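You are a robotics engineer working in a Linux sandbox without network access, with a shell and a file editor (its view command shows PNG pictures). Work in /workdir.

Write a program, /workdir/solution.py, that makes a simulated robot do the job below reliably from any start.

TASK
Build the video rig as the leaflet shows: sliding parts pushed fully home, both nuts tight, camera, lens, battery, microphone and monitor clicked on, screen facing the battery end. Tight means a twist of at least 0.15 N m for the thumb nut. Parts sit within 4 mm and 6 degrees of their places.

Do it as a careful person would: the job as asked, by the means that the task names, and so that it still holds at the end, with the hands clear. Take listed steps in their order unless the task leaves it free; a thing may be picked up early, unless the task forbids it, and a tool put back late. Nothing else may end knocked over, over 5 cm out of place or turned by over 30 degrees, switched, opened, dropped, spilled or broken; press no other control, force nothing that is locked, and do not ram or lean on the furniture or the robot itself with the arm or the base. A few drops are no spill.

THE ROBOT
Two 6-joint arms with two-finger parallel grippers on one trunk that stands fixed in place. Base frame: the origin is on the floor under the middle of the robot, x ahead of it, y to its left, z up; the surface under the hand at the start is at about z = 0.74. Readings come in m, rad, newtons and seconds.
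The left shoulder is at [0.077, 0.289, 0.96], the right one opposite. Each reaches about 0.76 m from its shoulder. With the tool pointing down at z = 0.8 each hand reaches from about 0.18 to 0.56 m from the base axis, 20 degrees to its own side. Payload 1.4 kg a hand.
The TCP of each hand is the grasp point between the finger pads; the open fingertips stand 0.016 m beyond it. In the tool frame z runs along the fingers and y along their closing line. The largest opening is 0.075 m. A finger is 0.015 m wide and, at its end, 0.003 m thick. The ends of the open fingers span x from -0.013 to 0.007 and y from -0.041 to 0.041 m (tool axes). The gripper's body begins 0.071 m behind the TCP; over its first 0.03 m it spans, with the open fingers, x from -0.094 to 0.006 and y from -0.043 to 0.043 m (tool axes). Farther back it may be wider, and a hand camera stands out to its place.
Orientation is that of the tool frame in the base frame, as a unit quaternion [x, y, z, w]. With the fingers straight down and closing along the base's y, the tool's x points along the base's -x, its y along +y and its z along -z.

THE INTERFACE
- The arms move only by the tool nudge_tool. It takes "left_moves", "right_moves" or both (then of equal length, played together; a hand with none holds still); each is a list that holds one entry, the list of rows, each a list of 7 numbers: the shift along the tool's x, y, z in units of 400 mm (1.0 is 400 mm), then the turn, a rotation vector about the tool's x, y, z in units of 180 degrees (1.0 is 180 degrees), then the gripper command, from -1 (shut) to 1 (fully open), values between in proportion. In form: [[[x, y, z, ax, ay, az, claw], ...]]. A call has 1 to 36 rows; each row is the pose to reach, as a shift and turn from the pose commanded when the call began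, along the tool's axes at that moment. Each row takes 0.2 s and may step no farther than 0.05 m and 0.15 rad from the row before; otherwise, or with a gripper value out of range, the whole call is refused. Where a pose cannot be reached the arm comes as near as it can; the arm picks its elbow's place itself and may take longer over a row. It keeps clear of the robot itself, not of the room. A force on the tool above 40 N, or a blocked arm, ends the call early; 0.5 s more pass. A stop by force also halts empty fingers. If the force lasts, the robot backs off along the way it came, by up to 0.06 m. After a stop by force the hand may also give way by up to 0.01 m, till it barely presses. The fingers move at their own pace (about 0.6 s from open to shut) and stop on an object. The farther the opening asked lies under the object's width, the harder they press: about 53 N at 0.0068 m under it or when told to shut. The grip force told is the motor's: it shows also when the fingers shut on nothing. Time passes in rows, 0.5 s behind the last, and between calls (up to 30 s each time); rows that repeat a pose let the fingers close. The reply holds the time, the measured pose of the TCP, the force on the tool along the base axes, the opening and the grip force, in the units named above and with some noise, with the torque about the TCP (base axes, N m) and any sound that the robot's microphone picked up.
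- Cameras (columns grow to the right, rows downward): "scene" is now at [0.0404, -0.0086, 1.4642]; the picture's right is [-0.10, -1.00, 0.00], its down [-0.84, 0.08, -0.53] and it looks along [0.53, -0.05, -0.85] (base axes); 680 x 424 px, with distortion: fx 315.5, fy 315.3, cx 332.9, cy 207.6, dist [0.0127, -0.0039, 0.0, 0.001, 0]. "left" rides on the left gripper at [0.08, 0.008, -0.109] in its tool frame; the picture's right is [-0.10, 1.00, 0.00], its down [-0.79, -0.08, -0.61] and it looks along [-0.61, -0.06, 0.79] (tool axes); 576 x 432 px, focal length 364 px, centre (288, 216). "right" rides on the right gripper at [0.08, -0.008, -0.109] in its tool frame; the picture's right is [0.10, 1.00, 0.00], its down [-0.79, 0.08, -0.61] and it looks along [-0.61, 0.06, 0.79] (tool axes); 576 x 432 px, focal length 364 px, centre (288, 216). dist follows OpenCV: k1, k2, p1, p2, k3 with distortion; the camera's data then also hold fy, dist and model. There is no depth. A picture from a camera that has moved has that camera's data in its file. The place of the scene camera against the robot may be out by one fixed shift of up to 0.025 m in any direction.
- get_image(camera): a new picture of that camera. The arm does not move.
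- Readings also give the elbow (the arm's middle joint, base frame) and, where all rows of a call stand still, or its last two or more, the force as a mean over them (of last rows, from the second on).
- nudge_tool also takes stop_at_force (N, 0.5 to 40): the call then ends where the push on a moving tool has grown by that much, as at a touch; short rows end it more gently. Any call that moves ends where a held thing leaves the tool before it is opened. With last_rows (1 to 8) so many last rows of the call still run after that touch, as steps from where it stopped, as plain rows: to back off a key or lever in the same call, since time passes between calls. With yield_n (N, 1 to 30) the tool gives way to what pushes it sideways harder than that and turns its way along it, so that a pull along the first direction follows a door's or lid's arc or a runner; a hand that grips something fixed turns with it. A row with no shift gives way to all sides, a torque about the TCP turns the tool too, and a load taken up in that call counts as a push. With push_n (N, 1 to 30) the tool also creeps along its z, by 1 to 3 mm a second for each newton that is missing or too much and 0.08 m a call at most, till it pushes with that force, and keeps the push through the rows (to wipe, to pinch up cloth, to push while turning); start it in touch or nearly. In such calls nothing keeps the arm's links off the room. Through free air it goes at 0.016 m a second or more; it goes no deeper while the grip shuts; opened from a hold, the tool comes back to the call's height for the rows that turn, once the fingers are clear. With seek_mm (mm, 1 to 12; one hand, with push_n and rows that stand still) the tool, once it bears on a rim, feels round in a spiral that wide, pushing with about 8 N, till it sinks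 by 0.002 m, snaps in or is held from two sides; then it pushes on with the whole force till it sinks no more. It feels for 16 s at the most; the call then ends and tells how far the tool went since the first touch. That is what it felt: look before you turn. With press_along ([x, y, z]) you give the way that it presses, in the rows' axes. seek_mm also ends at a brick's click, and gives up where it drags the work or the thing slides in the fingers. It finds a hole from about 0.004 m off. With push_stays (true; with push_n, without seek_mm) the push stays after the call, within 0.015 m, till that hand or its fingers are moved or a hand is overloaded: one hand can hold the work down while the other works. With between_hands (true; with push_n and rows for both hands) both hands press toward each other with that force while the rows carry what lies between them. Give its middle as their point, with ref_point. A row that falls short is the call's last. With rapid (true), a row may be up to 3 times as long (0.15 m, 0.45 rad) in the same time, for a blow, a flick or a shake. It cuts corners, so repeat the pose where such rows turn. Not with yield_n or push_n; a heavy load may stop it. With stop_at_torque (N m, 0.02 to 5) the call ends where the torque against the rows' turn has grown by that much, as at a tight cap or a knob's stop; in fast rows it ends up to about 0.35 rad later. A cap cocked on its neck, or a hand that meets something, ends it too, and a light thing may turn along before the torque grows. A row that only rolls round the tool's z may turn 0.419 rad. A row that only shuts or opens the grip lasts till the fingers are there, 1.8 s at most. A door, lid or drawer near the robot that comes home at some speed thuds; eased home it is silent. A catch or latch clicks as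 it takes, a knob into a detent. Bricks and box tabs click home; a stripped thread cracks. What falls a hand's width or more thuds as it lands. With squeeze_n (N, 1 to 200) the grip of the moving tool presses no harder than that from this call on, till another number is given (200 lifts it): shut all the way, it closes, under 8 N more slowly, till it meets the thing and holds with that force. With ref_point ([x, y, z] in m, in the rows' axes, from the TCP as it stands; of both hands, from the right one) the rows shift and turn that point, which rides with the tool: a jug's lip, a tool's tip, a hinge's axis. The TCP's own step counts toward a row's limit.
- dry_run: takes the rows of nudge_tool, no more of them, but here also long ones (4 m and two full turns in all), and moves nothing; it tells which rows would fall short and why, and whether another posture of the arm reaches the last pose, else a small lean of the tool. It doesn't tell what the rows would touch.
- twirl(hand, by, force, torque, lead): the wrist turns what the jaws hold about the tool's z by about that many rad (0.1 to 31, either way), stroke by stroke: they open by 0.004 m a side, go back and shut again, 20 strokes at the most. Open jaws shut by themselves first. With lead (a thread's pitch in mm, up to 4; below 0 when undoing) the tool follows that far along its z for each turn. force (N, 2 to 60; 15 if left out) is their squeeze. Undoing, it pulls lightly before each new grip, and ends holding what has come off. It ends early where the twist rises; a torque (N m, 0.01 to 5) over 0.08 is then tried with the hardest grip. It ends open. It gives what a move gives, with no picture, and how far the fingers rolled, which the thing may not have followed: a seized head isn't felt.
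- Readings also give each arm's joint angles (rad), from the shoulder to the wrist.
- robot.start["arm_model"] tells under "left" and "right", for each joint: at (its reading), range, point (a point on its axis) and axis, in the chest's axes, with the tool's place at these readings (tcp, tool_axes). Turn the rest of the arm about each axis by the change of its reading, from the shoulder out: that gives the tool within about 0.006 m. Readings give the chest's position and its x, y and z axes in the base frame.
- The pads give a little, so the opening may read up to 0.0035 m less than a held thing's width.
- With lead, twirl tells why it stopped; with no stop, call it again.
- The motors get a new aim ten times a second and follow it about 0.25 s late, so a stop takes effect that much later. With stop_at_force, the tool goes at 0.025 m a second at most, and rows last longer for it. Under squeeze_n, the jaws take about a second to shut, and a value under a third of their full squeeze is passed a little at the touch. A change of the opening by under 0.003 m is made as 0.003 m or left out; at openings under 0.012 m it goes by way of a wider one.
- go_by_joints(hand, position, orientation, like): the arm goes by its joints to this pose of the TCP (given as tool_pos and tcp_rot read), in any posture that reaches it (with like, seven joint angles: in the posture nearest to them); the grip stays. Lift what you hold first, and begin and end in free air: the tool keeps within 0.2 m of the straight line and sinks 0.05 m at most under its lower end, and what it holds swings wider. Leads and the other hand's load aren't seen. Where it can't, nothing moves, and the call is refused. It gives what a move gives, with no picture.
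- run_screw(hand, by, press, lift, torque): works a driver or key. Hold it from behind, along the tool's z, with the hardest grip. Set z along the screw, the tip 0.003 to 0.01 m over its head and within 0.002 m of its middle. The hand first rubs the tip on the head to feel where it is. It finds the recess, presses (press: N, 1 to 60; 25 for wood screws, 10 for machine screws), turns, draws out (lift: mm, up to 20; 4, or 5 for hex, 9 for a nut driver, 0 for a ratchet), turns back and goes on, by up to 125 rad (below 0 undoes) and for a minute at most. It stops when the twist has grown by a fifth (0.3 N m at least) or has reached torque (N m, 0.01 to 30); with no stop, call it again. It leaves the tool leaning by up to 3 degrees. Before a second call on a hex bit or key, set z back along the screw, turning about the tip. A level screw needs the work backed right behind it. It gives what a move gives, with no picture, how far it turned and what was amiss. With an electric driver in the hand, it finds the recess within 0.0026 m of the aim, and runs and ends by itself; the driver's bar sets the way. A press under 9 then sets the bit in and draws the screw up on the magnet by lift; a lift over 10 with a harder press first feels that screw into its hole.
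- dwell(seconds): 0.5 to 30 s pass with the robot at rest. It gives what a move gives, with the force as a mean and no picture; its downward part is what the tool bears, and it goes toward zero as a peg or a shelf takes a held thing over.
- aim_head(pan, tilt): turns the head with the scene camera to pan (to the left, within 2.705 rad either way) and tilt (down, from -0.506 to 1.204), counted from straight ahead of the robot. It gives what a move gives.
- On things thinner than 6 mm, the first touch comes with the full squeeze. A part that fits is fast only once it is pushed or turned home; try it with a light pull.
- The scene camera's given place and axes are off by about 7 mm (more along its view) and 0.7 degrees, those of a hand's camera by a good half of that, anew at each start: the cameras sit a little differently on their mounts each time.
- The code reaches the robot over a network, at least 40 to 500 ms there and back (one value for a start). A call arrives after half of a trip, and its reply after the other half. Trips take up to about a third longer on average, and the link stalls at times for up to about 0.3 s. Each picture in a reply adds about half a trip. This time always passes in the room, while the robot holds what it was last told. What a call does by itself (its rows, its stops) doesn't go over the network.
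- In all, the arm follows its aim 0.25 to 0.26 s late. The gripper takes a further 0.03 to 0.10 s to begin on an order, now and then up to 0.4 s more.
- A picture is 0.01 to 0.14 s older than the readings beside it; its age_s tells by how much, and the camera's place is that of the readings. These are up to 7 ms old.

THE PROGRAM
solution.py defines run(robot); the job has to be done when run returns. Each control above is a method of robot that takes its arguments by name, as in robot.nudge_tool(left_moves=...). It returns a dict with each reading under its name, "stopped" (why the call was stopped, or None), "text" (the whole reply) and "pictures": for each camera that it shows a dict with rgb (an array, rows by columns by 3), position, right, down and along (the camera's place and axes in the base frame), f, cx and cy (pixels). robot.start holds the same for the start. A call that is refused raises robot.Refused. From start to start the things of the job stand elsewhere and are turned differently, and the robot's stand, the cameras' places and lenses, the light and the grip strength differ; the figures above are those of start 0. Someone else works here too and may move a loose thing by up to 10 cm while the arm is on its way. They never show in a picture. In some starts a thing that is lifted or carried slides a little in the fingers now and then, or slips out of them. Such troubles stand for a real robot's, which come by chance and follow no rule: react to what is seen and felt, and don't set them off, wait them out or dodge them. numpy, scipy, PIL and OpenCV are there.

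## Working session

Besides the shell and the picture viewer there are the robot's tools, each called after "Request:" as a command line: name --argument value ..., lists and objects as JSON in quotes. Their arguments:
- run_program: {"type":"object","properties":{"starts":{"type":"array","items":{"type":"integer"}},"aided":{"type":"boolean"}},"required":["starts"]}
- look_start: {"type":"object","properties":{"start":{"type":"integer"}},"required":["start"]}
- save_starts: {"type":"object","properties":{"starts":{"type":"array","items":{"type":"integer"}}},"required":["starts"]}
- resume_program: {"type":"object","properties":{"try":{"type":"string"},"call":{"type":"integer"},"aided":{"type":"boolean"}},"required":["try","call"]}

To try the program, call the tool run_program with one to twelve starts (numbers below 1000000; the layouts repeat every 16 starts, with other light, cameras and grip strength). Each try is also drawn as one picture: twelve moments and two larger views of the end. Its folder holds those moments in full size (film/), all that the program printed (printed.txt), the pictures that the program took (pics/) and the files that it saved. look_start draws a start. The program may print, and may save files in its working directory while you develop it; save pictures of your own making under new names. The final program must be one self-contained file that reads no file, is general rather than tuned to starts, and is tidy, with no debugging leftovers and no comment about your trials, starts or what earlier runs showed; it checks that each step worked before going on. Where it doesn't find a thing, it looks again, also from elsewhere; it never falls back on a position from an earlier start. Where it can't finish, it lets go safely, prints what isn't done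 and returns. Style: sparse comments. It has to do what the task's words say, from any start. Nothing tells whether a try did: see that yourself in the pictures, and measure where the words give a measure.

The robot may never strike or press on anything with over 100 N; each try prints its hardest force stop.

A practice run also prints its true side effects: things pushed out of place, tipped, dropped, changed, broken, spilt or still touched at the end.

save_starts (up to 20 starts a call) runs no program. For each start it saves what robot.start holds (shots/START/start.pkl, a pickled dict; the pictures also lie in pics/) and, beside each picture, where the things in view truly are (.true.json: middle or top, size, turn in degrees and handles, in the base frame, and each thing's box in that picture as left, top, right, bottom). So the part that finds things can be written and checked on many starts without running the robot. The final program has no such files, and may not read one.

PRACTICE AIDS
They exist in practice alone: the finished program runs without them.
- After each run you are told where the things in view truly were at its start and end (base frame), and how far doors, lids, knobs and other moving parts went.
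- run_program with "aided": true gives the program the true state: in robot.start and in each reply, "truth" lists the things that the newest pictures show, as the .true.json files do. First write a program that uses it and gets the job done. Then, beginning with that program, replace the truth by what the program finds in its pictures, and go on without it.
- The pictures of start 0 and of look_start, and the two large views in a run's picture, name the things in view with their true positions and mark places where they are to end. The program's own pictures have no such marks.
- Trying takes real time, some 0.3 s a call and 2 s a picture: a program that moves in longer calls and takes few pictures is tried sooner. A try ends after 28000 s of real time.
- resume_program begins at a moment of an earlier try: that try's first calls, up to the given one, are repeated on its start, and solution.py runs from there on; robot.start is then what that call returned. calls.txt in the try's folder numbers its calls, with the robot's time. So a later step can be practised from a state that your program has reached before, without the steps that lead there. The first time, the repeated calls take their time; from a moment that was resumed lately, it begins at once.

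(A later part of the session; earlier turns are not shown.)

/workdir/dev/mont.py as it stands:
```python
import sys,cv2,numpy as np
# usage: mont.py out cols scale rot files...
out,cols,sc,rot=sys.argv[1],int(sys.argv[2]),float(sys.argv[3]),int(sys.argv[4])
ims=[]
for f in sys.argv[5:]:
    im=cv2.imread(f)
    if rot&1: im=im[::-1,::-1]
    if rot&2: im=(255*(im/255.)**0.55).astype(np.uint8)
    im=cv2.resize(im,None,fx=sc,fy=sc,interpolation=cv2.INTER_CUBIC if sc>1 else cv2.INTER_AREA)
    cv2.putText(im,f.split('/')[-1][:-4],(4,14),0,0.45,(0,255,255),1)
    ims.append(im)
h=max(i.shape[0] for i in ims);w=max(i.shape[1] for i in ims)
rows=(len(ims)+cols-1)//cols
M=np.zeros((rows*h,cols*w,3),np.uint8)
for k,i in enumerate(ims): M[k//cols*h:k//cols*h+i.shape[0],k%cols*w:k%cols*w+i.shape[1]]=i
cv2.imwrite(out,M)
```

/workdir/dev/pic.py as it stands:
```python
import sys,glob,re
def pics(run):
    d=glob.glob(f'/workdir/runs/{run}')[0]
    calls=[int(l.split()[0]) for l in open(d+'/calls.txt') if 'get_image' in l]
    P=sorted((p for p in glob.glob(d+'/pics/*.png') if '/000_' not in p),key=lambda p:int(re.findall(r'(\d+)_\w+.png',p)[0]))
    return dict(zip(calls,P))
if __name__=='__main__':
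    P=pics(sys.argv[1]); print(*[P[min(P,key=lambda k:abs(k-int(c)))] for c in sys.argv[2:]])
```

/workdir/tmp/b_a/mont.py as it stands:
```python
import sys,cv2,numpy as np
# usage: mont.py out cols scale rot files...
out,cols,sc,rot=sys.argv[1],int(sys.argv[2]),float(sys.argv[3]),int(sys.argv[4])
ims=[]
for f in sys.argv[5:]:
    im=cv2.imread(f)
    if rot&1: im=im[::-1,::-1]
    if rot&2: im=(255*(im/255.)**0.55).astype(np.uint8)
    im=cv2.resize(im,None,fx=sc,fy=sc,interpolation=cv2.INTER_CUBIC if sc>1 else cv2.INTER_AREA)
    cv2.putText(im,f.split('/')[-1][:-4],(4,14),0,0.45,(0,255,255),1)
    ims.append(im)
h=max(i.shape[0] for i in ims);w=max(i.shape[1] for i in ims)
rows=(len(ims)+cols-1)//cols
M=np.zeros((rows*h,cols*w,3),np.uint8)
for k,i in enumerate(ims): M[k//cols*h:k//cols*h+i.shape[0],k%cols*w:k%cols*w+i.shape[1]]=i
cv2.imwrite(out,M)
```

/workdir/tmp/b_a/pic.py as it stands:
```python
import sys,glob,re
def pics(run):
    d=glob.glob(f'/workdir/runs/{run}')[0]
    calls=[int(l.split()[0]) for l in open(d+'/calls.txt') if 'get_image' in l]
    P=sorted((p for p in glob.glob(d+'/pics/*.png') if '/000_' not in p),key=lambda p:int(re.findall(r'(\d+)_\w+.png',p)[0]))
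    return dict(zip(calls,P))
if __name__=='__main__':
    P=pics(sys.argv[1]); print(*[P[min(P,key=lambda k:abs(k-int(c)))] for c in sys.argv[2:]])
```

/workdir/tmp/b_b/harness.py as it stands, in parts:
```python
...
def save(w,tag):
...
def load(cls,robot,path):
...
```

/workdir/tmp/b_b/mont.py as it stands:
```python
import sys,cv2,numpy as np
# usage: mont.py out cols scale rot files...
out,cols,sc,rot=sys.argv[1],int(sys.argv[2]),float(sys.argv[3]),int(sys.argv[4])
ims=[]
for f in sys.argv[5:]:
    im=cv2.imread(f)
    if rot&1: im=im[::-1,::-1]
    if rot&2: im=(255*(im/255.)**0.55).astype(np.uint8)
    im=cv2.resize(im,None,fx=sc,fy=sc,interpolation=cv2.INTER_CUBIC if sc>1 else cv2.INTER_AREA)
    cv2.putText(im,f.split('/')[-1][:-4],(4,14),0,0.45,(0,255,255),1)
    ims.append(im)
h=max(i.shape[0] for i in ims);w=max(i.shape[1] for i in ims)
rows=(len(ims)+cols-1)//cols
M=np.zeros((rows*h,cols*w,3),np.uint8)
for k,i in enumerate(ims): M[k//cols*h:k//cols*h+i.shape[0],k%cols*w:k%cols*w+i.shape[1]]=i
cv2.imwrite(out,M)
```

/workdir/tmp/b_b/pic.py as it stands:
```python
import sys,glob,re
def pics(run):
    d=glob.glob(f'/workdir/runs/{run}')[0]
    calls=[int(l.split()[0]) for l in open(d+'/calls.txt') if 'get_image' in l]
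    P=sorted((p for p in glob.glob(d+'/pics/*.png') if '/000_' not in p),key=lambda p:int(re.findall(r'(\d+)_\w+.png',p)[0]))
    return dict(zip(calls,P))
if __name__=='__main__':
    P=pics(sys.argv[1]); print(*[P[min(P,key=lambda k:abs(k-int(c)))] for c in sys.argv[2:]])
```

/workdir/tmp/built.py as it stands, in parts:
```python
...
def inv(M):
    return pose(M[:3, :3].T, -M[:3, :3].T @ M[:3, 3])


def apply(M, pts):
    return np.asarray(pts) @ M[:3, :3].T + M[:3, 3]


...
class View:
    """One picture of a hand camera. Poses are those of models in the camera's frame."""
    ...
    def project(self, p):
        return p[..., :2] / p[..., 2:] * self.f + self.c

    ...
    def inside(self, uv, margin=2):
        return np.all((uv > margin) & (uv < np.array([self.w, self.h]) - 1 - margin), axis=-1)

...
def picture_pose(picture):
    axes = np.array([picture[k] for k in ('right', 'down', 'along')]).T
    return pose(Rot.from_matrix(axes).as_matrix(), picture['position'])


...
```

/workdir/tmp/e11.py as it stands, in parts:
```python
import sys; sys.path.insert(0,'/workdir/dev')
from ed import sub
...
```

Request:
run_program --starts '[108,109,110,111,112,113,114,115,116,117,118,119]'

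```text
start 108: the program ran to its end; ended at 2669 s after 1167 calls; force stops 0; side effects: none; picture: runs/049_start108/film.png
truly, at the start (base frame, m): rig base middle [0.492, -0.105, 0.769], turned -45.0 degrees; support rod middle [0.25, 0.216, 0.759], turned -174.0 degrees; support rod middle [0.3, 0.221, 0.759], turned -174.0 degrees; focus unit middle [0.435, 0.246, 0.774], turned -144.0 degrees; matte box middle [0.418, 0.092, 0.794], turned 165.0 degrees; filter frame middle [0.47, 0.384, 0.795], turned -66.0 degrees; top plate middle [0.52, -0.282, 0.749], turned 8.0 degrees; box camera middle [0.357, -0.334, 0.769], turned 99.0 degrees; camera lens middle [0.291, -0.031, 0.77], turned 154.0 degrees; rig battery middle [0.323, -0.477, 0.756], turned 174.0 degrees; thumb nut middle [0.25, -0.173, 0.748], turned -13.0 degrees; thumb nut middle [0.41, -0.448, 0.748], turned -156.0 degrees; camera microphone middle [0.538, -0.534, 0.755], turned 44.0 degrees; camera monitor middle [0.49, -0.385, 0.752], turned -111.0 degrees; filter rest middle [0.47, 0.384, 0.755], turned -66.0 degrees; rod rest middle [0.275, 0.218, 0.749], turned -84.0 degrees
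truly, at the end (base frame, m): rig base middle [0.401, -0.082, 0.769], turned -103.0 degrees; support rod middle [0.397, 0.035, 0.771], turned -106.0 degrees; focus unit middle [0.408, 0.01, 0.792], turned -103.0 degrees; matte box middle [0.44, 0.087, 0.811], turned -103.0 degrees; filter frame middle [0.437, 0.076, 0.837], turned -103.0 degrees; top plate middle [0.408, -0.051, 0.866], turned -103.0 degrees; box camera middle [0.409, -0.05, 0.831], turned -103.0 degrees; camera lens middle [0.427, 0.026, 0.827], turned 167.0 degrees; rig battery middle [0.392, -0.123, 0.817], turned 77.0 degrees; thumb nut middle [0.414, -0.026, 0.874], turned 139.0 degrees; thumb nut middle [0.403, -0.074, 0.874], turned -179.0 degrees; camera microphone middle [0.426, 0.025, 0.891], turned -104.0 degrees; camera monitor middle [0.392, -0.117, 0.9], turned -103.0 degrees; filter rest middle [0.47, 0.384, 0.755], turned -66.0 degrees; rod rest middle [0.276, 0.219, 0.749], turned -85.0 degrees
The rig is built.

start 109: the program ran to its end; ended at 2549 s after 1118 calls; force stops 0; side effects: none; picture: runs/049_start109/film.png
truly, at the start (base frame, m): rig base middle [0.43, 0.081, 0.769], turned 23.0 degrees; support rod middle [0.296, 0.298, 0.759], turned -178.0 degrees; support rod middle [0.346, 0.3, 0.759], turned -178.0 degrees; focus unit middle [0.473, 0.343, 0.774], turned -115.0 degrees; matte box middle [0.599, 0.439, 0.794], turned -32.0 degrees; filter frame middle [0.429, 0.461, 0.795], turned -95.0 degrees; top plate middle [0.52, -0.275, 0.749], turned -1.0 degrees; box camera middle [0.273, -0.41, 0.769], turned 175.0 degrees; camera lens middle [0.273, 0.137, 0.77], turned 171.0 degrees; rig battery middle [0.382, -0.366, 0.756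], turned 173.0 degrees; thumb nut middle [0.561, 0.044, 0.748], turned -102.0 degrees; thumb nut middle [0.236, -0.094, 0.748], turned 140.0 degrees; camera microphone middle [0.584, -0.085, 0.755], turned 117.0 degrees; camera monitor middle [0.624, -0.416, 0.752], turned -173.0 degrees; filter rest middle [0.429, 0.461, 0.755], turned -95.0 degrees; rod rest middle [0.321, 0.299, 0.749], turned -88.0 degrees
truly, at the end (base frame, m): rig base middle [0.381, -0.092, 0.769], turned -99.0 degrees; support rod middle [0.369, 0.023, 0.771], turned -95.0 degrees; focus unit middle [0.381, 0.0, 0.792], turned -99.0 degrees; matte box middle [0.408, 0.078, 0.811], turned -99.0 degrees; filter frame middle [0.405, 0.067, 0.837], turned -99.0 degrees; top plate middle [0.385, -0.061, 0.866], turned -99.0 degrees; box camera middle [0.386, -0.06, 0.831], turned -99.0 degrees; camera lens middle [0.398, 0.017, 0.827], turned 171.0 degrees; rig battery middle [0.374, -0.134, 0.817], turned -99.0 degrees; thumb nut middle [0.382, -0.085, 0.874], turned 171.0 degrees; thumb nut middle [0.39, -0.036, 0.874], turned 159.0 degrees; camera microphone middle [0.398, 0.015, 0.891], turned -99.0 degrees; camera monitor middle [0.375, -0.128, 0.9], turned -99.0 degrees; rod rest middle [0.32, 0.299, 0.749], turned -88.0 degrees; filter rest middle [0.428, 0.459, 0.755], turned -95.0 degrees
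The rig is built.

start 110: the program ran to its end; ended at 2490 s after 1084 calls; force stops 0; side effects: none; picture: runs/049_start110/film.png
truly, at the start (base frame, m): rig base middle [0.387, 0.085, 0.769], turned -89.0 degrees; focus unit middle [0.464, 0.247, 0.774], turned 106.0 degrees; matte box middle [0.533, 0.127, 0.794], turned -159.0 degrees; filter frame middle [0.418, 0.384, 0.795], turned -77.0 degrees; top plate middle [0.536, -0.036, 0.749], turned -82.0 degrees; box camera middle [0.308, -0.418, 0.769], turned 48.0 degrees; rig battery middle [0.285, -0.065, 0.756], turned -161.0 degrees; camera microphone middle [0.416, -0.194, 0.755], turned 39.0 degrees; camera monitor middle [0.283, -0.265, 0.752], turned 2.0 degrees; filter rest middle [0.418, 0.384, 0.755], turned -77.0 degrees; leaflet middle [0.704, -0.033, 0.873], turned -94.0 degrees
truly, at the end (base frame, m): rig base middle [0.342, 0.004, 0.769], turned -108.0 degrees; support rod middle [0.349, 0.12, 0.771], turned -110.0 degrees; support rod middle [0.406, 0.101, 0.771], turned -103.0 degrees; focus unit middle [0.357, 0.095, 0.792], turned -108.0 degrees; matte box middle [0.396, 0.167, 0.811], turned -109.0 degrees; filter frame middle [0.392, 0.155, 0.837], turned -109.0 degrees; top plate middle [0.351, 0.034, 0.866], turned -109.0 degrees; box camera middle [0.352, 0.034, 0.831], turned -109.0 degrees; camera lens middle [0.377, 0.108, 0.827], turned -19.0 degrees; rig battery middle [0.328, -0.037, 0.817], turned 72.0 degrees; camera microphone middle [0.376, 0.107, 0.891], turned -108.0 degrees; camera monitor middle [0.33, -0.031, 0.9], turned -109.0 degrees
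The rig is built.

start 111: the program ran to its end; ended at 2703 s after 1158 calls; force stops 0; side effects: none; picture: runs/049_start111/film.png
truly, at the start (base frame, m): rig base middle [0.445, 0.122, 0.769], turned 162.0 degrees; support rod middle [0.241, 0.459, 0.759], turned -173.0 degrees; support rod middle [0.291, 0.464, 0.759], turned -173.0 degrees; focus unit middle [0.414, 0.335, 0.774], turned -40.0 degrees; matte box middle [0.555, 0.33, 0.794], turned -171.0 degrees; filter frame middle [0.417, 0.459, 0.795], turned -125.0 degrees; top plate middle [0.412, -0.238, 0.749], turned 179.0 degrees; box camera middle [0.217, -0.305, 0.769], turned 95.0 degrees; camera lens middle [0.274, 0.11, 0.77], turned -150.0 degrees; rig battery middle [0.255, -0.135, 0.756], turned -57.0 degrees; thumb nut middle [0.221, 0.02, 0.748], turned -148.0 degrees; thumb nut middle [0.51, -0.026, 0.748], turned 169.0 degrees; camera microphone middle [0.366, -0.381, 0.755], turned -106.0 degrees; camera monitor middle [0.537, -0.096, 0.752], turned -93.0 degrees; rod rest middle [0.266, 0.461, 0.749], turned -83.0 degrees; filter rest middle [0.417, 0.459, 0.755], turned -125.0 degrees
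truly, at the end (base frame, m): rig base middle [0.365, -0.006, 0.769], turned -122.0 degrees; support rod middle [0.399, 0.105, 0.771], turned -119.0 degrees; support rod middle [0.45, 0.074, 0.771], turned -115.0 degrees; focus unit middle [0.401, 0.079, 0.792], turned -122.0 degrees; matte box middle [0.456, 0.141, 0.811], turned -122.0 degrees; filter frame middle [0.449, 0.131, 0.837], turned -122.0 degrees; top plate middle [0.382, 0.021, 0.866], turned -122.0 degrees; box camera middle [0.382, 0.021, 0.831], turned -122.0 degrees; camera lens middle [0.423, 0.088, 0.827], turned 148.0 degrees; rig battery middle [0.343, -0.043, 0.817], turned -121.0 degrees; thumb nut middle [0.369, 0.0, 0.874], turned -134.0 degrees; thumb nut middle [0.395, 0.043, 0.874], turned 122.0 degrees; camera microphone middle [0.423, 0.087, 0.891], turned -122.0 degrees; camera monitor middle [0.346, -0.037, 0.9], turned -122.0 degrees; rod rest middle [0.266, 0.461, 0.749], turned -83.0 degrees; filter rest middle [0.416, 0.458, 0.755], turned -126.0 degrees
The rig is built.

start 112: the program ran to its end; ended at 250 s after 112 calls; force stops 0; side effects: none; picture: runs/049_start112/film.png
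truly, at the start (base frame, m): rig base middle [0.541, 0.092, 0.769], turned -150.0 degrees; support rod middle [0.411, 0.327, 0.759], turned 162.0 degrees; support rod middle [0.459, 0.312, 0.759], turned 162.0 degrees; focus unit middle [0.622, 0.274, 0.774], turned -104.0 degrees; matte box middle [0.588, 0.398, 0.794], turned -81.0 degrees; top plate middle [0.655, -0.251, 0.749], turned 36.0 degrees; box camera middle [0.356, -0.018, 0.769], turned 102.0 degrees; camera lens middle [0.366, 0.14, 0.77], turned -179.0 degrees; rig battery middle [0.457, -0.438, 0.756], turned 93.0 degrees; thumb nut middle [0.365, -0.353, 0.748], turned -66.0 degrees; thumb nut middle [0.66, -0.045, 0.748], turned -89.0 degrees; camera microphone middle [0.463, -0.151, 0.755], turned -177.0 degrees; camera monitor middle [0.626, -0.456, 0.752], turned 35.0 degrees; lens rest middle [0.367, 0.144, 0.746], turned -88.0 degrees; rod rest middle [0.435, 0.319, 0.749], turned -108.0 degrees
truly, at the end (base frame, m): rig base middle [0.541, 0.092, 0.769], turned -150.0 degrees; support rod middle [0.411, 0.327, 0.759], turned 162.0 degrees; support rod middle [0.459, 0.312, 0.759], turned 162.0 degrees; focus unit middle [0.622, 0.274, 0.774], turned -104.0 degrees; matte box middle [0.588, 0.398, 0.794], turned -81.0 degrees; filter frame middle [0.669, 0.473, 0.795], turned -90.0 degrees; top plate middle [0.655, -0.251, 0.749], turned 36.0 degrees; box camera middle [0.356, -0.018, 0.769], turned 102.0 degrees; camera lens middle [0.366, 0.14, 0.77], turned -179.0 degrees; rig battery middle [0.457, -0.438, 0.756], turned 93.0 degrees; thumb nut middle [0.365, -0.353, 0.748], turned -66.0 degrees; thumb nut middle [0.66, -0.045, 0.748], turned -89.0 degrees; camera microphone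 middle [0.463, -0.151, 0.755], turned -177.0 degrees; camera monitor middle [0.626, -0.456, 0.752], turned 35.0 degrees; rod rest middle [0.435, 0.319, 0.749], turned -108.0 degrees
Stopped: not found: full filter rest.
Not done: rod, rod, focus, camera, lens, matte, battery, filter, plate, nut, nut, mic, monitor

start 113: the program ran to its end; ended at 2939 s after 1294 calls; force stops 0; side effects: none; picture: runs/049_start113/film.png
truly, at the start (base frame, m): rig base middle [0.358, -0.113, 0.769], turned 98.0 degrees; support rod middle [0.189, 0.262, 0.759], turned -179.0 degrees; support rod middle [0.239, 0.262, 0.759], turned -179.0 degrees; focus unit middle [0.394, 0.102, 0.774], turned -24.0 degrees; matte box middle [0.499, 0.137, 0.794], turned -26.0 degrees; filter frame middle [0.399, 0.359, 0.795], turned -96.0 degrees; top plate middle [0.514, -0.177, 0.749], turned -121.0 degrees; box camera middle [0.349, -0.407, 0.769], turned 2.0 degrees; camera lens middle [0.231, 0.055, 0.77], turned 168.0 degrees; rig battery middle [0.479, -0.363, 0.756], turned 160.0 degrees; thumb nut middle [0.418, 0.273, 0.748], turned 108.0 degrees; thumb nut middle [0.192, -0.419, 0.748], turned 37.0 degrees; camera microphone middle [0.608, -0.469, 0.755], turned -30.0 degrees; camera monitor middle [0.291, -0.282, 0.752], turned 163.0 degrees; filter rest middle [0.399, 0.359, 0.755], turned -96.0 degrees; rod rest middle [0.214, 0.262, 0.749], turned -89.0 degrees
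truly, at the end (base frame, m): rig base middle [0.343, -0.1, 0.769], turned -100.0 degrees; support rod middle [0.333, 0.016, 0.771], turned 171.0 degrees; support rod middle [0.392, 0.006, 0.771], turned -102.0 degrees; focus unit middle [0.344, -0.007, 0.792], turned -100.0 degrees; matte box middle [0.372, 0.07, 0.811], turned -100.0 degrees; filter frame middle [0.37, 0.059, 0.837], turned -100.0 degrees; top plate middle [0.348, -0.068, 0.866], turned -100.0 degrees; box camera middle [0.349, -0.068, 0.831], turned -100.0 degrees; camera lens middle [0.362, 0.009, 0.827], turned 170.0 degrees; rig battery middle [0.336, -0.142, 0.817], turned -100.0 degrees; thumb nut middle [0.353, -0.043, 0.874], turned -151.0 degrees; thumb nut middle [0.344, -0.092, 0.874], turned 83.0 degrees; camera microphone middle [0.362, 0.008, 0.891], turned -100.0 degrees; camera monitor middle [0.336, -0.135, 0.9], turned -100.0 degrees; filter rest middle [0.399, 0.359, 0.755], turned -96.0 degrees; rod rest middle [0.213, 0.262, 0.749], turned -88.0 degrees
The rig is built.

start 114: the program ran to its end; ended at 1994 s after 1013 calls; force stops 0; side effects: none; picture: runs/049_start114/film.png
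truly, at the start (base frame, m): rig base middle [0.49, 0.093, 0.769], turned -130.0 degrees; support rod middle [0.275, 0.323, 0.759], turned -155.0 degrees; support rod middle [0.32, 0.344, 0.759], turned -155.0 degrees; focus unit middle [0.449, 0.269, 0.774], turned -91.0 degrees; matte box middle [0.595, 0.301, 0.794], turned 150.0 degrees; filter frame middle [0.44, 0.43, 0.795], turned -118.0 degrees; top plate middle [0.676, -0.383, 0.749], turned 118.0 degrees; box camera middle [0.402, -0.247, 0.769], turned -26.0 degrees; camera lens middle [0.29, -0.008, 0.77], turned -172.0 degrees; rig battery middle [0.271, -0.273, 0.756], turned -86.0 degrees; thumb nut middle [0.259, -0.341, 0.748], turned -29.0 degrees; thumb nut middle [0.529, -0.071, 0.748], turned 35.0 degrees; camera microphone middle [0.319, -0.437, 0.755], turned 170.0 degrees; camera monitor middle [0.377, -0.124, 0.752], turned 9.0 degrees; rod rest middle [0.298, 0.334, 0.749], turned -65.0 degrees; filter rest middle [0.44, 0.43, 0.755], turned -118.0 degrees
truly, at the end (base frame, m): rig base middle [0.324, -0.141, 0.769], turned -93.0 degrees; support rod middle [0.36, -0.03, 0.771], turned -101.0 degrees; support rod middle [0.301, -0.027, 0.771], turned -97.0 degrees; focus unit middle [0.315, -0.049, 0.792], turned -93.0 degrees; matte box middle [0.334, 0.031, 0.811], turned -93.0 degrees; filter frame middle [0.332, 0.019, 0.837], turned -93.0 degrees; top plate middle [0.311, -0.109, 0.877], turned -93.0 degrees; box camera middle [0.326, -0.109, 0.831], turned -93.0 degrees; camera lens middle [0.331, -0.031, 0.827], turned 177.0 degrees; rig battery middle [0.322, -0.184, 0.817], turned 87.0 degrees; thumb nut middle [0.259, -0.341, 0.748], turned -29.0 degrees; thumb nut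 middle [0.529, -0.071, 0.748], turned 35.0 degrees; camera microphone middle [0.319, -0.437, 0.755], turned 170.0 degrees; camera monitor middle [0.34, 0.512, 0.782], turned 135.0 degrees; rod rest middle [0.298, 0.334, 0.749], turned -65.0 degrees; filter rest middle [0.439, 0.429, 0.755], turned -118.0 degrees
Stopped: the plate is nowhere to be seen.
Not done: plate, nut, nut, mic, monitor

start 115: the program ran to its end; ended at 3068 s after 1258 calls; force stops 0; side effects: none; picture: runs/049_start115/film.png
truly, at the start (base frame, m): rig base middle [0.435, 0.081, 0.769], turned 74.0 degrees; support rod middle [0.335, 0.45, 0.759], turned 150.0 degrees; support rod middle [0.378, 0.426, 0.759], turned 150.0 degrees; focus unit middle [0.583, 0.056, 0.774], turned 172.0 degrees; matte box middle [0.569, 0.339, 0.794], turned -78.0 degrees; filter frame middle [0.505, 0.494, 0.795], turned -60.0 degrees; top plate middle [0.4, -0.186, 0.749], turned -93.0 degrees; box camera middle [0.283, -0.02, 0.769], turned 174.0 degrees; camera lens middle [0.267, 0.161, 0.77], turned -168.0 degrees; rig battery middle [0.272, -0.252, 0.756], turned -134.0 degrees; camera microphone middle [0.658, -0.128, 0.755], turned -3.0 degrees; camera monitor middle [0.522, -0.258, 0.752], turned 139.0 degrees; rod rest middle [0.356, 0.438, 0.749], turned -120.0 degrees; filter rest middle [0.505, 0.494, 0.755], turned -60.0 degrees; lens rest middle [0.268, 0.165, 0.746], turned -78.0 degrees
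truly, at the end (base frame, m): rig base middle [0.347, -0.061, 0.769], turned -113.0 degrees; support rod middle [0.419, 0.031, 0.771], turned -115.0 degrees; support rod middle [0.363, 0.055, 0.771], turned -115.0 degrees; focus unit middle [0.369, 0.029, 0.792], turned -113.0 degrees; matte box middle [0.415, 0.098, 0.811], turned -113.0 degrees; filter frame middle [0.409, 0.087, 0.837], turned -113.0 degrees; top plate middle [0.359, -0.031, 0.866], turned -114.0 degrees; box camera middle [0.359, -0.031, 0.831], turned -113.0 degrees; camera lens middle [0.39, 0.041, 0.827], turned 157.0 degrees; rig battery middle [0.33, -0.1, 0.817], turned -113.0 degrees; camera microphone middle [0.39, 0.04, 0.891], turned -113.0 degrees; camera monitor middle [0.332, -0.094, 0.9], turned -113.0 degrees; rod rest middle [0.355, 0.439, 0.749], turned -119.0 degrees; filter rest middle [0.505, 0.494, 0.755], turned -60.0 degrees; lens rest middle [0.268, 0.165, 0.746], turned -78.0 degrees
The rig is built.

start 116: the program ran to its end; ended at 2757 s after 1115 calls; force stops 0; side effects: none; picture: runs/049_start116/film.png
truly, at the start (base frame, m): rig base middle [0.379, 0.08, 0.769], turned -85.0 degrees; support rod middle [0.238, 0.434, 0.759], turned 155.0 degrees; support rod middle [0.284, 0.413, 0.759], turned 155.0 degrees; focus unit middle [0.463, 0.334, 0.774], turned 43.0 degrees; matte box middle [0.241, 0.656, 0.794], turned -69.0 degrees; filter frame middle [0.507, 0.586, 0.795], turned -81.0 degrees; top plate middle [0.557, -0.323, 0.749], turned 98.0 degrees; box camera middle [0.292, -0.359, 0.769], turned -19.0 degrees; camera lens middle [0.236, 0.152, 0.77], turned 151.0 degrees; rig battery middle [0.409, -0.087, 0.756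], turned 19.0 degrees; thumb nut middle [0.271, -0.077, 0.748], turned 29.0 degrees; thumb nut middle [0.23, 0.034, 0.748], turned -156.0 degrees; camera microphone middle [0.284, -0.245, 0.755], turned 0.0 degrees; camera monitor middle [0.644, -0.128, 0.752], turned -172.0 degrees; rod rest middle [0.261, 0.424, 0.749], turned -115.0 degrees; leaflet middle [0.706, 0.186, 0.873], turned -91.0 degrees
truly, at the end (base frame, m): rig base middle [0.403, -0.015, 0.769], turned -90.0 degrees; support rod middle [0.432, 0.098, 0.771], turned -92.0 degrees; support rod middle [0.372, 0.098, 0.771], turned -92.0 degrees; focus unit middle [0.388, 0.076, 0.792], turned -90.0 degrees; matte box middle [0.402, 0.158, 0.811], turned -90.0 degrees; filter frame middle [0.402, 0.147, 0.837], turned -90.0 degrees; top plate middle [0.402, 0.018, 0.866], turned -91.0 degrees; box camera middle [0.402, 0.018, 0.831], turned -90.0 degrees; camera lens middle [0.403, 0.096, 0.827], turned 180.0 degrees; rig battery middle [0.403, -0.057, 0.818], turned 90.0 degrees; camera microphone middle [0.402, 0.095, 0.891], turned -91.0 degrees; camera monitor middle [0.401, -0.05, 0.9], turned -91.0 degrees; rod rest middle [0.262, 0.423, 0.749], turned -115.0 degrees; filter rest middle [0.507, 0.586, 0.755], turned -81.0 degrees; lens rest middle [0.238, 0.155, 0.746], turned -118.0 degrees; face plate middle [0.415, -0.758, 0.756], turned -90.0 degrees
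The rig is built.

start 117: the program ran to its end; ended at 2478 s after 1049 calls; force stops 0; side effects: none; picture: runs/049_start117/film.png
truly, at the start (base frame, m): rig base middle [0.452, -0.047, 0.769], turned -98.0 degrees; support rod middle [0.33, 0.286, 0.759], turned -175.0 degrees; support rod middle [0.38, 0.29, 0.759], turned -175.0 degrees; focus unit middle [0.614, -0.04, 0.774], turned -49.0 degrees; matte box middle [0.517, 0.169, 0.794], turned 141.0 degrees; filter frame middle [0.427, 0.459, 0.795], turned -101.0 degrees; top plate middle [0.478, -0.315, 0.749], turned 59.0 degrees; box camera middle [0.332, -0.302, 0.769], turned 97.0 degrees; camera lens middle [0.354, 0.11, 0.77], turned 175.0 degrees; rig battery middle [0.398, -0.456, 0.756], turned 158.0 degrees; thumb nut middle [0.608, 0.058, 0.748], turned 12.0 degrees; thumb nut middle [0.321, -0.442, 0.748], turned 114.0 degrees; camera microphone middle [0.638, -0.281, 0.755], turned -120.0 degrees; camera monitor middle [0.553, -0.49, 0.752], turned 40.0 degrees; rod rest middle [0.355, 0.288, 0.749], turned -85.0 degrees; filter rest middle [0.427, 0.459, 0.755], turned -101.0 degrees
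truly, at the end (base frame, m): rig base middle [0.403, -0.141, 0.769], turned -51.0 degrees; support rod middle [0.31, -0.072, 0.771], turned -35.0 degrees; support rod middle [0.356, -0.035, 0.771], turned -41.0 degrees; focus unit middle [0.335, -0.079, 0.792], turned -51.0 degrees; matte box middle [0.296, -0.007, 0.811], turned -52.0 degrees; filter frame middle [0.303, -0.015, 0.837], turned -52.0 degrees; top plate middle [0.384, -0.116, 0.866], turned -52.0 degrees; box camera middle [0.383, -0.116, 0.831], turned -52.0 degrees; camera lens middle [0.335, -0.055, 0.827], turned -142.0 degrees; rig battery middle [0.43, -0.175, 0.817], turned 128.0 degrees; thumb nut middle [0.398, -0.136, 0.874], turned -62.0 degrees; thumb nut middle [0.367, -0.096, 0.874], turned 166.0 degrees; camera microphone middle [0.336, -0.055, 0.891], turned -52.0 degrees; camera monitor middle [0.426, -0.17, 0.9], turned -52.0 degrees; filter rest middle [0.425, 0.458, 0.755], turned -101.0 degrees; rod rest middle [0.355, 0.288, 0.749], turned -85.0 degrees
The rig is built.

start 118: the program ran to its end; ended at 2792 s after 1185 calls; force stops 0; side effects: none; picture: runs/049_start118/film.png
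truly, at the start (base frame, m): rig base middle [0.377, 0.14, 0.769], turned 98.0 degrees; support rod middle [0.223, 0.465, 0.759], turned 160.0 degrees; support rod middle [0.27, 0.448, 0.759], turned 160.0 degrees; focus unit middle [0.523, 0.233, 0.774], turned 2.0 degrees; matte box middle [0.475, 0.621, 0.794], turned 55.0 degrees; filter frame middle [0.41, 0.38, 0.795], turned -115.0 degrees; top plate middle [0.339, -0.379, 0.749], turned 67.0 degrees; box camera middle [0.404, -0.166, 0.769], turned 154.0 degrees; camera lens middle [0.219, 0.195, 0.77], turned 160.0 degrees; rig battery middle [0.422, -0.024, 0.756], turned -48.0 degrees; thumb nut middle [0.197, -0.075, 0.748], turned -171.0 degrees; thumb nut middle [0.255, -0.031, 0.748], turned 100.0 degrees; camera microphone middle [0.534, -0.282, 0.755], turned 99.0 degrees; camera monitor middle [0.233, -0.281, 0.752], turned 25.0 degrees; rod rest middle [0.247, 0.457, 0.749], turned -110.0 degrees; filter rest middle [0.41, 0.38, 0.755], turned -115.0 degrees
truly, at the end (base frame, m): rig base middle [0.33, 0.017, 0.769], turned -114.0 degrees; support rod middle [0.347, 0.132, 0.771], turned -112.0 degrees; support rod middle [0.402, 0.108, 0.771], turned -113.0 degrees; focus unit middle [0.353, 0.106, 0.792], turned -114.0 degrees; matte box middle [0.399, 0.175, 0.811], turned -114.0 degrees; filter frame middle [0.394, 0.165, 0.837], turned -114.0 degrees; top plate middle [0.342, 0.046, 0.866], turned -114.0 degrees; box camera middle [0.343, 0.046, 0.831], turned -114.0 degrees; camera lens middle [0.374, 0.118, 0.827], turned -24.0 degrees; rig battery middle [0.312, -0.022, 0.817], turned 66.0 degrees; thumb nut middle [0.333, 0.023, 0.874], turned 41.0 degrees; thumb nut middle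 [0.353, 0.069, 0.874], turned -6.0 degrees; camera microphone middle [0.374, 0.116, 0.891], turned -114.0 degrees; camera monitor middle [0.315, -0.017, 0.9], turned -114.0 degrees; rod rest middle [0.247, 0.457, 0.749], turned -110.0 degrees; filter rest middle [0.41, 0.38, 0.755], turned -115.0 degrees
The rig is built.

start 119: the program ran to its end; ended at 2648 s after 1113 calls; force stops 0; side effects: none; picture: runs/049_start119/film.png
truly, at the start (base frame, m): rig base middle [0.388, -0.017, 0.769], turned 18.0 degrees; support rod middle [0.328, 0.334, 0.759], turned -172.0 degrees; support rod middle [0.377, 0.341, 0.759], turned -172.0 degrees; focus unit middle [0.662, 0.322, 0.774], turned -146.0 degrees; matte box middle [0.526, 0.291, 0.794], turned -15.0 degrees; filter frame middle [0.516, 0.465, 0.795], turned -60.0 degrees; top plate middle [0.545, -0.201, 0.749], turned -19.0 degrees; box camera middle [0.38, -0.215, 0.769], turned 171.0 degrees; camera lens middle [0.409, 0.153, 0.77], turned -160.0 degrees; rig battery middle [0.438, -0.337, 0.756], turned -171.0 degrees; thumb nut middle [0.611, -0.091, 0.748], turned 102.0 degrees; thumb nut middle [0.527, 0.147, 0.748], turned -92.0 degrees; camera microphone middle [0.623, 0.027, 0.755], turned 108.0 degrees; camera monitor middle [0.541, -0.417, 0.752], turned -116.0 degrees; rod rest middle [0.353, 0.338, 0.749], turned -82.0 degrees; filter rest middle [0.516, 0.465, 0.755], turned -60.0 degrees
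truly, at the end (base frame, m): rig base middle [0.398, -0.001, 0.769], turned -48.0 degrees; support rod middle [0.345, 0.102, 0.771], turned -50.0 degrees; support rod middle [0.3, 0.062, 0.771], turned -49.0 degrees; focus unit middle [0.327, 0.056, 0.792], turned -48.0 degrees; matte box middle [0.282, 0.126, 0.811], turned -48.0 degrees; filter frame middle [0.29, 0.118, 0.837], turned -48.0 degrees; top plate middle [0.377, 0.023, 0.866], turned -48.0 degrees; box camera middle [0.377, 0.023, 0.831], turned -48.0 degrees; camera lens middle [0.325, 0.081, 0.827], turned -138.0 degrees; rig battery middle [0.427, -0.033, 0.817], turned 133.0 degrees; camera microphone middle [0.325, 0.08, 0.891], turned -48.0 degrees; camera monitor middle [0.423, -0.027, 0.9], turned -48.0 degrees
The rig is built.
```

```bash
cd /workdir; cp -r dev bak/dev049; cp solution.py bak/solution049.py; for s in $(seq 108 119); do echo "== $s: snaps $(grep -c snap runs/049_start$s/log.txt) pops $(grep -c "pop" runs/049_start$s/log.txt) slips $(grep -c SLIP runs/049_start$s/log.txt)"; grep -E "TROUBLE|LOST" runs/049_start$s/log.txt | cut -c1-90 | tr '\n' ';'; echo; done; grep -n "plate right\|plate left" runs/049_start114/log.txt
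```

```text
== 108: snaps 5 pops 0 slips 2

== 109: snaps 5 pops 0 slips 0

== 110: snaps 5 pops 0 slips 0
80 TROUBLE the lens is not where it was;
== 111: snaps 5 pops 0 slips 0
1103 TROUBLE the rod does not show;1119 TROUBLE the hand slides off the rod;
== 112: snaps 0 pops 0 slips 0

== 113: snaps 5 pops 0 slips 4
628 TROUBLE the right arm stopped in row 6 (right hand): the held thing left the tool; the;629   LOST battery [ 413.9 -427.5  809.1] 0.0;641 TROUBLE the battery is not where it was;659 TROUBLE the right arm stopped in row 6 (right hand): the held thing left the tool; the;660   LOST battery [ 416.  -243.6  843.7] 0.0;757 TROUBLE the right arm stopped in row 5 (right hand): the held thing left the tool; the;758   LOST plate [ 454.2 -131.1  866.4] 0.0;1193 TROUBLE the right arm stopped in row 5 (right hand): the held thing left the tool; th;1194   LOST monitor [ 364.8 -391.7  810.4] 0.0;
== 114: snaps 3 pops 0 slips 1
553 TROUBLE the right arm stopped in row 11 (right hand): the held thing left the tool; th;554   LOST camera [ 524.7 -390.2  859.3] 0.0;838 TROUBLE the right arm stopped in row 1 (right hand): the held thing left the tool; the;839   LOST plate [ 326.8 -111.3  904.4] 0.0;926 TROUBLE there is no way to take the plate;1011 TROUBLE the plate is nowhere to be seen;
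== 115: snaps 5 pops 0 slips 1
616 TROUBLE the right arm stopped in row 8 (right hand): the held thing left the tool; the;617   LOST battery [ 332.9 -238.8  796. ] 0.0;741 TROUBLE the right arm stopped in row 11 (right hand): the held thing left the tool; th;742   LOST plate [ 432.7 -112.4  901.7] 0.0;
== 116: snaps 5 pops 0 slips 2

== 117: snaps 5 pops 0 slips 2
516 TROUBLE the filter has slid in the fingers;
== 118: snaps 5 pops 0 slips 1
399 TROUBLE the hand does not get to the camera;
== 119: snaps 5 pops 0 slips 2

500:802 plate right 2.7 [ 510. -410.  740.] 30
507:823 plate right 0.0 False 0
```

```bash
cd /workdir; awk '$1>=823' runs/049_start114/log.txt | cut -c1-200; python dev/mont.py tmp/m.png 3 0.9 1 $(python dev/pic.py 049_start114 835 843 846 849 853 857)
```

```text
823   see plate 0.59 0.93 [ -0.2  -0.8   1.  -15.    5.1   3.2] []
823 plate right 0.0 False 0
826   see plate 0.75 0.85 [-2.6 -1.2 -1.1  0.2 12.  -2. ] []
830   grip plate 43.1 44.0 [-0.1 -0.  -0.1]
832   hold plate 0.74/0.86 0.74/0.86 0.74/0.86 316 [ 0.6 -0.2 -0.4  2.5 -1.5  0.7]
835   hold plate 0.72/0.86 0.72/0.86 0.72/0.86 315 [ 0.4 -0.2 -0.1 -0.2 -3.1  0.7]
835   rig 0.68 0.92 206 [ 1.9 -0.7  2.   6.7 11.8 16.2] 1
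835     [ov47]
835   host 0.73 372 [-0.1 -0.1 -0.   3.1 -0.6 -3. ]
835     [ov48]
838   push -12.0 -2 [ 1.4  1.5 18.8] [17.3 -2.4  0.9] [ 0.2 -0.3 -0.7]
838 TROUBLE the right arm stopped in row 1 (right hand): the held thing left the tool; the commanded pose is now the measured one
839   LOST plate [ 326.8 -111.3  904.4] 0.0
847   not found plate [ 326.8 -111.3  748.8] was [ 326.8 -111.3  748.8] [0. 0. 1.]
883   not found plate [ 326.8 -111.3  748.8] was [ 326.8 -111.3  748.8] [0. 0. 1.]
891   not found plate [ 326.8 -111.3  748.8] was [ 326.8 -111.3  748.8] [0. 0. 1.]
926   not found plate [ 326.8 -111.3  748.8] was [ 326.8 -111.3  748.8] [0. 0. 1.]
926 TROUBLE there is no way to take the plate
933   not found plate [ 326.8 -111.3  748.8] was [ 326.8 -111.3  748.8] [0. 0. 1.]
969   not found plate [ 326.8 -111.3  748.8] was [ 326.8 -111.3  748.8] [0. 0. 1.]
976   not found plate [ 326.8 -111.3  748.8] was [ 326.8 -111.3  748.8] [0. 0. 1.]
1011   not found plate [ 326.8 -111.3  748.8] was [ 326.8 -111.3  748.8] [0. 0. 1.]
1011 TROUBLE the plate is nowhere to be seen
1011 Traceback (most recent call last):
  File "solution.py", line 2968, in run
    builder.build()
    ~~~~~~~~~~~~~^^
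  File "solution.py", line 2953, in build
    self.persist(self.advance)
    ~~~~~~~~~~~~^^^^^^^^^^^^^^
  File "solution.py", line 2918, in persist
    self.search(thing)
    ~~~~~~~~~~~^^^^^^^
  File "solution.py", line 1628, in search
    raise Hopeless(f'the {thing.name} is nowhere to be seen')
<run_path>.Hopeless: the plate is nowhere to be seen
```

View /workdir/tmp/m.png

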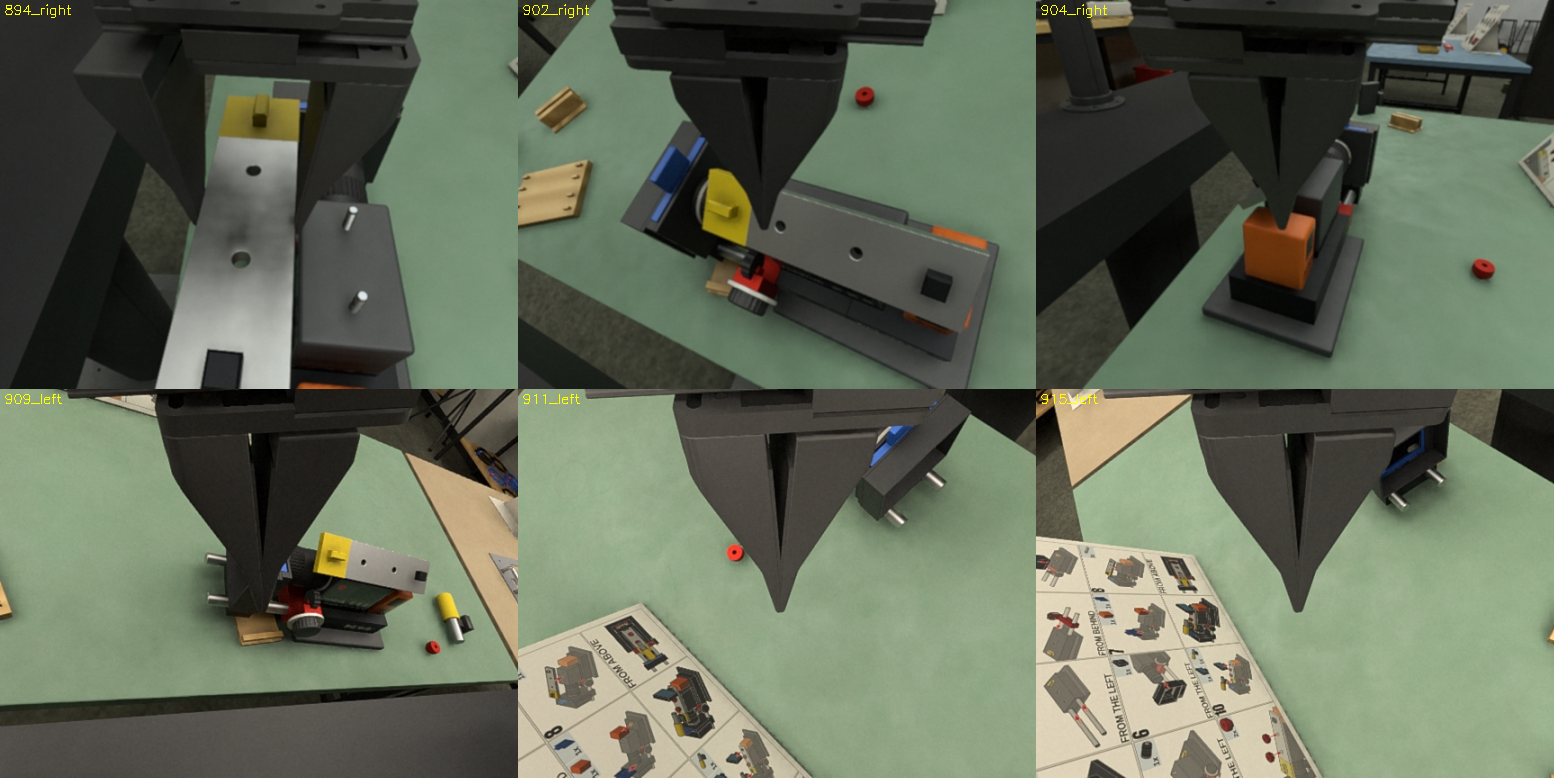

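```bash
cd /workdir/dev; cat detect.py | sed -n 1,118p; cat ../runs/049_start112/log.txt | cut -c1-200 | head; cat > ../tmp/g3.py <<'E'
import sys,json,glob; sys.path.insert(0,'/workdir/dev')
from world import *
from PIL import Image
ims=[]
for f in sorted(glob.glob('/workdir/runs/049_start112/pics/*_left.png'),key=lambda f:int(f.split('/')[-1].split('_')[0])):
    p=json.load(open(f[:-4]+'.json')); p['rgb']=np.array(Image.open(f).convert('RGB')); v=View(p)
    c=apply(inv(picture_pose(p)),(0.669,0.473,0.79)); uv=v.project(c)
    if c[2]>0 and v.inside(uv,-20):
        im=p['rgb'].copy(); cv2.circle(im,tuple(map(int,uv)),50,(255,0,255),1); im=np.ascontiguousarray(im[::-1,::-1]); cv2.putText(im,f.split('/')[-1],(4,14),0,.5,(255,255,0)); ims.append(im)
print(len(ims))
while len(ims)%3: ims.append(0*ims[0])
Image.fromarray(np.vstack([np.hstack(ims[i:i+3]) for i in range(0,len(ims),3)])).save('/workdir/tmp/m.png')
E
python ../tmp/g3.py
```

```text
from space import *


def stance(name, R=np.eye(3)):
    """The pose of a part that lies turned by R, with its middle over the origin and the table at z = 0."""
    model = MODELS[name]
    return pose(R, -np.r_[(R @ model.centre)[:2], (model.skin @ R[2]).min()])


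def on_table(x, y, yaw):
    return pose(rz(yaw), (x, y, TABLE))


QUARTER = PI / 2
# The ways in which each thing can lie: the usual ones, and those after a fall.
USUAL = {name: [np.eye(3)] for name in SHAPES}
USUAL.update(camera=[np.eye(3), rx(QUARTER), rx(-QUARTER)], battery=[np.eye(3), ry(QUARTER)],
             mic=[np.eye(3), rx(1.6), rx(-1.6)], monitor=[np.eye(3), ry(-1.69)], filter=[ry(QUARTER)])
FALLEN = {'focus': [ry(1.3), ry(-1.3)], 'matte': [ry(QUARTER), ry(-QUARTER)], 'lens': [ry(-QUARTER)],
          'camera': [ry(QUARTER), ry(-QUARTER)], 'battery': [ry(-QUARTER), rx(QUARTER), rx(-QUARTER), rx(PI)],
          'monitor': [rx(QUARTER), rx(-QUARTER), ry(1.69)], 'nut': [rx(PI), ry(QUARTER)], 'mic': [ry(-0.506)]}
STANCES = {name: [stance(name, R) for R in USUAL[name] + FALLEN.get(name, [])] for name in SHAPES}
for (name, place), *_ in CRADLED.values():
    STANCES[name].append(shift(-MODELS[name].centre[0], 0, place[2] / 1000))
ANCHOR = {'focus': 'red', 'nut': 'red', 'battery': 'orange', 'plate': 'light', 'mic': 'yellow', 'rod': 'light',
          'monitor': 'dark', 'filter': 'blue', 'full filter rest': 'blue', 'full rod rest': 'wood',
          'rod rest': 'wood', 'lens rest': 'wood', 'filter rest': 'wood'}
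CELLS, SHIFTS, YAWS = 28, 9, 24


def billboard(n, cell):
    u = (np.arange(n) - (n - 1) / 2) * cell
    return np.stack([*np.meshgrid(u, u), np.ones((n, n))], -1)


def facing(direction):
    right = unit(np.cross(direction, Z) + 1e-9 * Y)
    return np.column_stack([right, np.cross(unit(direction), right), unit(direction)])


def rim(mask):
    return (cv2.dilate(mask.astype(np.uint8), np.ones((5, 5), np.uint8)[1:-1, 1:-1]) > 0) & ~mask


@functools.cache
def templates(name, k, elevation):
    """For each yaw, the paints of a patch of pixels and the weights with which they speak for the part."""
    model, S, distance = MODELS[name], STANCES[name][k], 0.45
    R = facing(np.array([np.cos(elevation), 0, -np.sin(elevation)]))
    eye = inv(pose(R, apply(S, model.centre) - distance * R[:, 2]))
    rays = billboard(CELLS, 2.3 * model.radius / CELLS / distance).reshape(-1, 3)
    paints, weights = [], []
    for yaw in np.arange(YAWS) * 2 * PI / YAWS:
        _, body, _, _, paint = cast_rays(rays, [(model, eye @ pose(rz(yaw)) @ S)])
        mask = body >= 0
        ring = rim(mask.reshape(CELLS, CELLS)).ravel()
        paints.append(paint)
        weights.append(0.6 * mask / mask.sum() + 0.4 * ring / ring.sum())
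    return np.array(paints, np.uint8), np.array(weights, np.float32)[..., None]


def on_level(view, rays, z):
    """Where rays, given in the base frame, meet this height."""
    eye = view.pose[:3, 3]
    return eye + rays * ((z - eye[2]) / np.minimum(rays[..., 2:], -1e-3))


def seeds(view, name):
    """Places where the picture has much of the thing's colour."""
    small = view.classes[1::3, 1::3]
    table = np.argwhere(cv2.erode((small == 0).astype(np.uint8), np.ones((3, 3), np.uint8)))[:, ::-1]
    if len(table) < 50:
        return []
    hull = cv2.fillConvexPoly(np.zeros(small.shape, np.uint8), cv2.convexHull(table.astype(np.int32)), 1)
    mask = (small == CLASSES.index(ANCHOR.get(name, 'dark'))) & (cv2.dilate(hull, np.ones((7, 7), np.uint8)) > 0)
    if name == 'monitor':
        mask |= small == CLASSES.index('screen')
    sigma = 0.4 * MODELS[name].radius * view.f / 3 / (1.15 * (view.pose[2, 3] - TABLE))
    density = cv2.GaussianBlur(mask.astype(np.float32), (0, 0), sigma)
    v, u = np.nonzero((density >= cv2.dilate(density, np.ones((5, 5), np.uint8))) & (density > 0.05))
    order = np.argsort(-density[v, u])
    places = on_level(view, view.rays(np.column_stack([u, v])[order] * 3.0 + 1) @ view.pose[:3, :3].T, TABLE + 0.02)
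    return [p for p in places if 0.1 < p[0] < 0.82 and abs(p[1]) < 0.8 and
            np.linalg.norm(p - view.pose[:3, 3]) < 0.68][:8]


def rough_poses(view, name, stances):
    """The best template matches of a thing in a view: score, stance and place on the table."""
    model, found = MODELS[name], []
    for seed in seeds(view, name):
        d = seed - view.pose[:3, 3]
        R = facing(d)
        rays = billboard(CELLS + 2 * SHIFTS, 2.3 * model.radius / CELLS / np.linalg.norm(d)) @ R.T
        patch = view.class_at(view.project(rays @ view.pose[:3, :3]))
        onehot = np.eye(len(CLASSES), dtype=np.float32)[patch]
        windows = np.lib.stride_tricks.sliding_window_view(onehot, (CELLS, CELLS, len(CLASSES)))
        windows = windows.reshape((2 * SHIFTS + 1) ** 2, -1)
        for k in stances:
            paints, weights = templates(name, k, round(np.arcsin(-R[2, 2]) * 5) / 5)
            score = windows @ (AGREES[paints] * weights).reshape(YAWS, -1).T
            best = score.max(0) - 1e-4 * np.arange(YAWS)
            for j in np.flatnonzero((best >= np.roll(best, 1)) & (best > np.roll(best, -1)) & (best > 0.68)):
                row, col = np.array(divmod(score[:, j].argmax(), 2 * SHIFTS + 1)) + CELLS // 2
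                ray = rays[row - 1:row + 1, col - 1:col + 1].mean((0, 1))
                p = on_level(view, ray, TABLE + apply(STANCES[name][k], model.centre)[2])
                found.append((best[j], k, on_table(p[0], p[1], np.arctan2(d[1], d[0]) + j * 2 * PI / YAWS)))
    found.sort(key=lambda f: -f[0])
    ranks = [min(i / 2, sum(g[1] == f[1] for g in found[:i])) for i, f in enumerate(found)]
    return [f for f, rank in zip(found, ranks) if rank < (4 if name == 'nut' else 2) and f[0] > found[0][0] - 0.15]


def patch_of(view, model, M, n=44):
    c = apply(M, model.centre)
    R = facing(c[[2, 0, 1]])[[1, 2, 0]]
    rays = billboard(n, 2.5 * model.radius / n / max(np.linalg.norm(c), 1.3 * model.radius)).reshape(-1, 3) @ R.T
    rays[:, 2] = np.maximum(rays[:, 2], 1e-3)
    return view.project(rays)

110 Traceback (most recent call last):
  File "solution.py", line 2968, in run
    builder.build()
    ~~~~~~~~~~~~~^^
  File "solution.py", line 2946, in build
    self.survey()
    ~~~~~~~~~~~^^
  File "solution.py", line 1651, in survey
    raise Trouble('not found: ' + ', '.join(t.name for t in self.things if not t.carrier))
<run_path>.Trouble: not found: full filter rest
14
```

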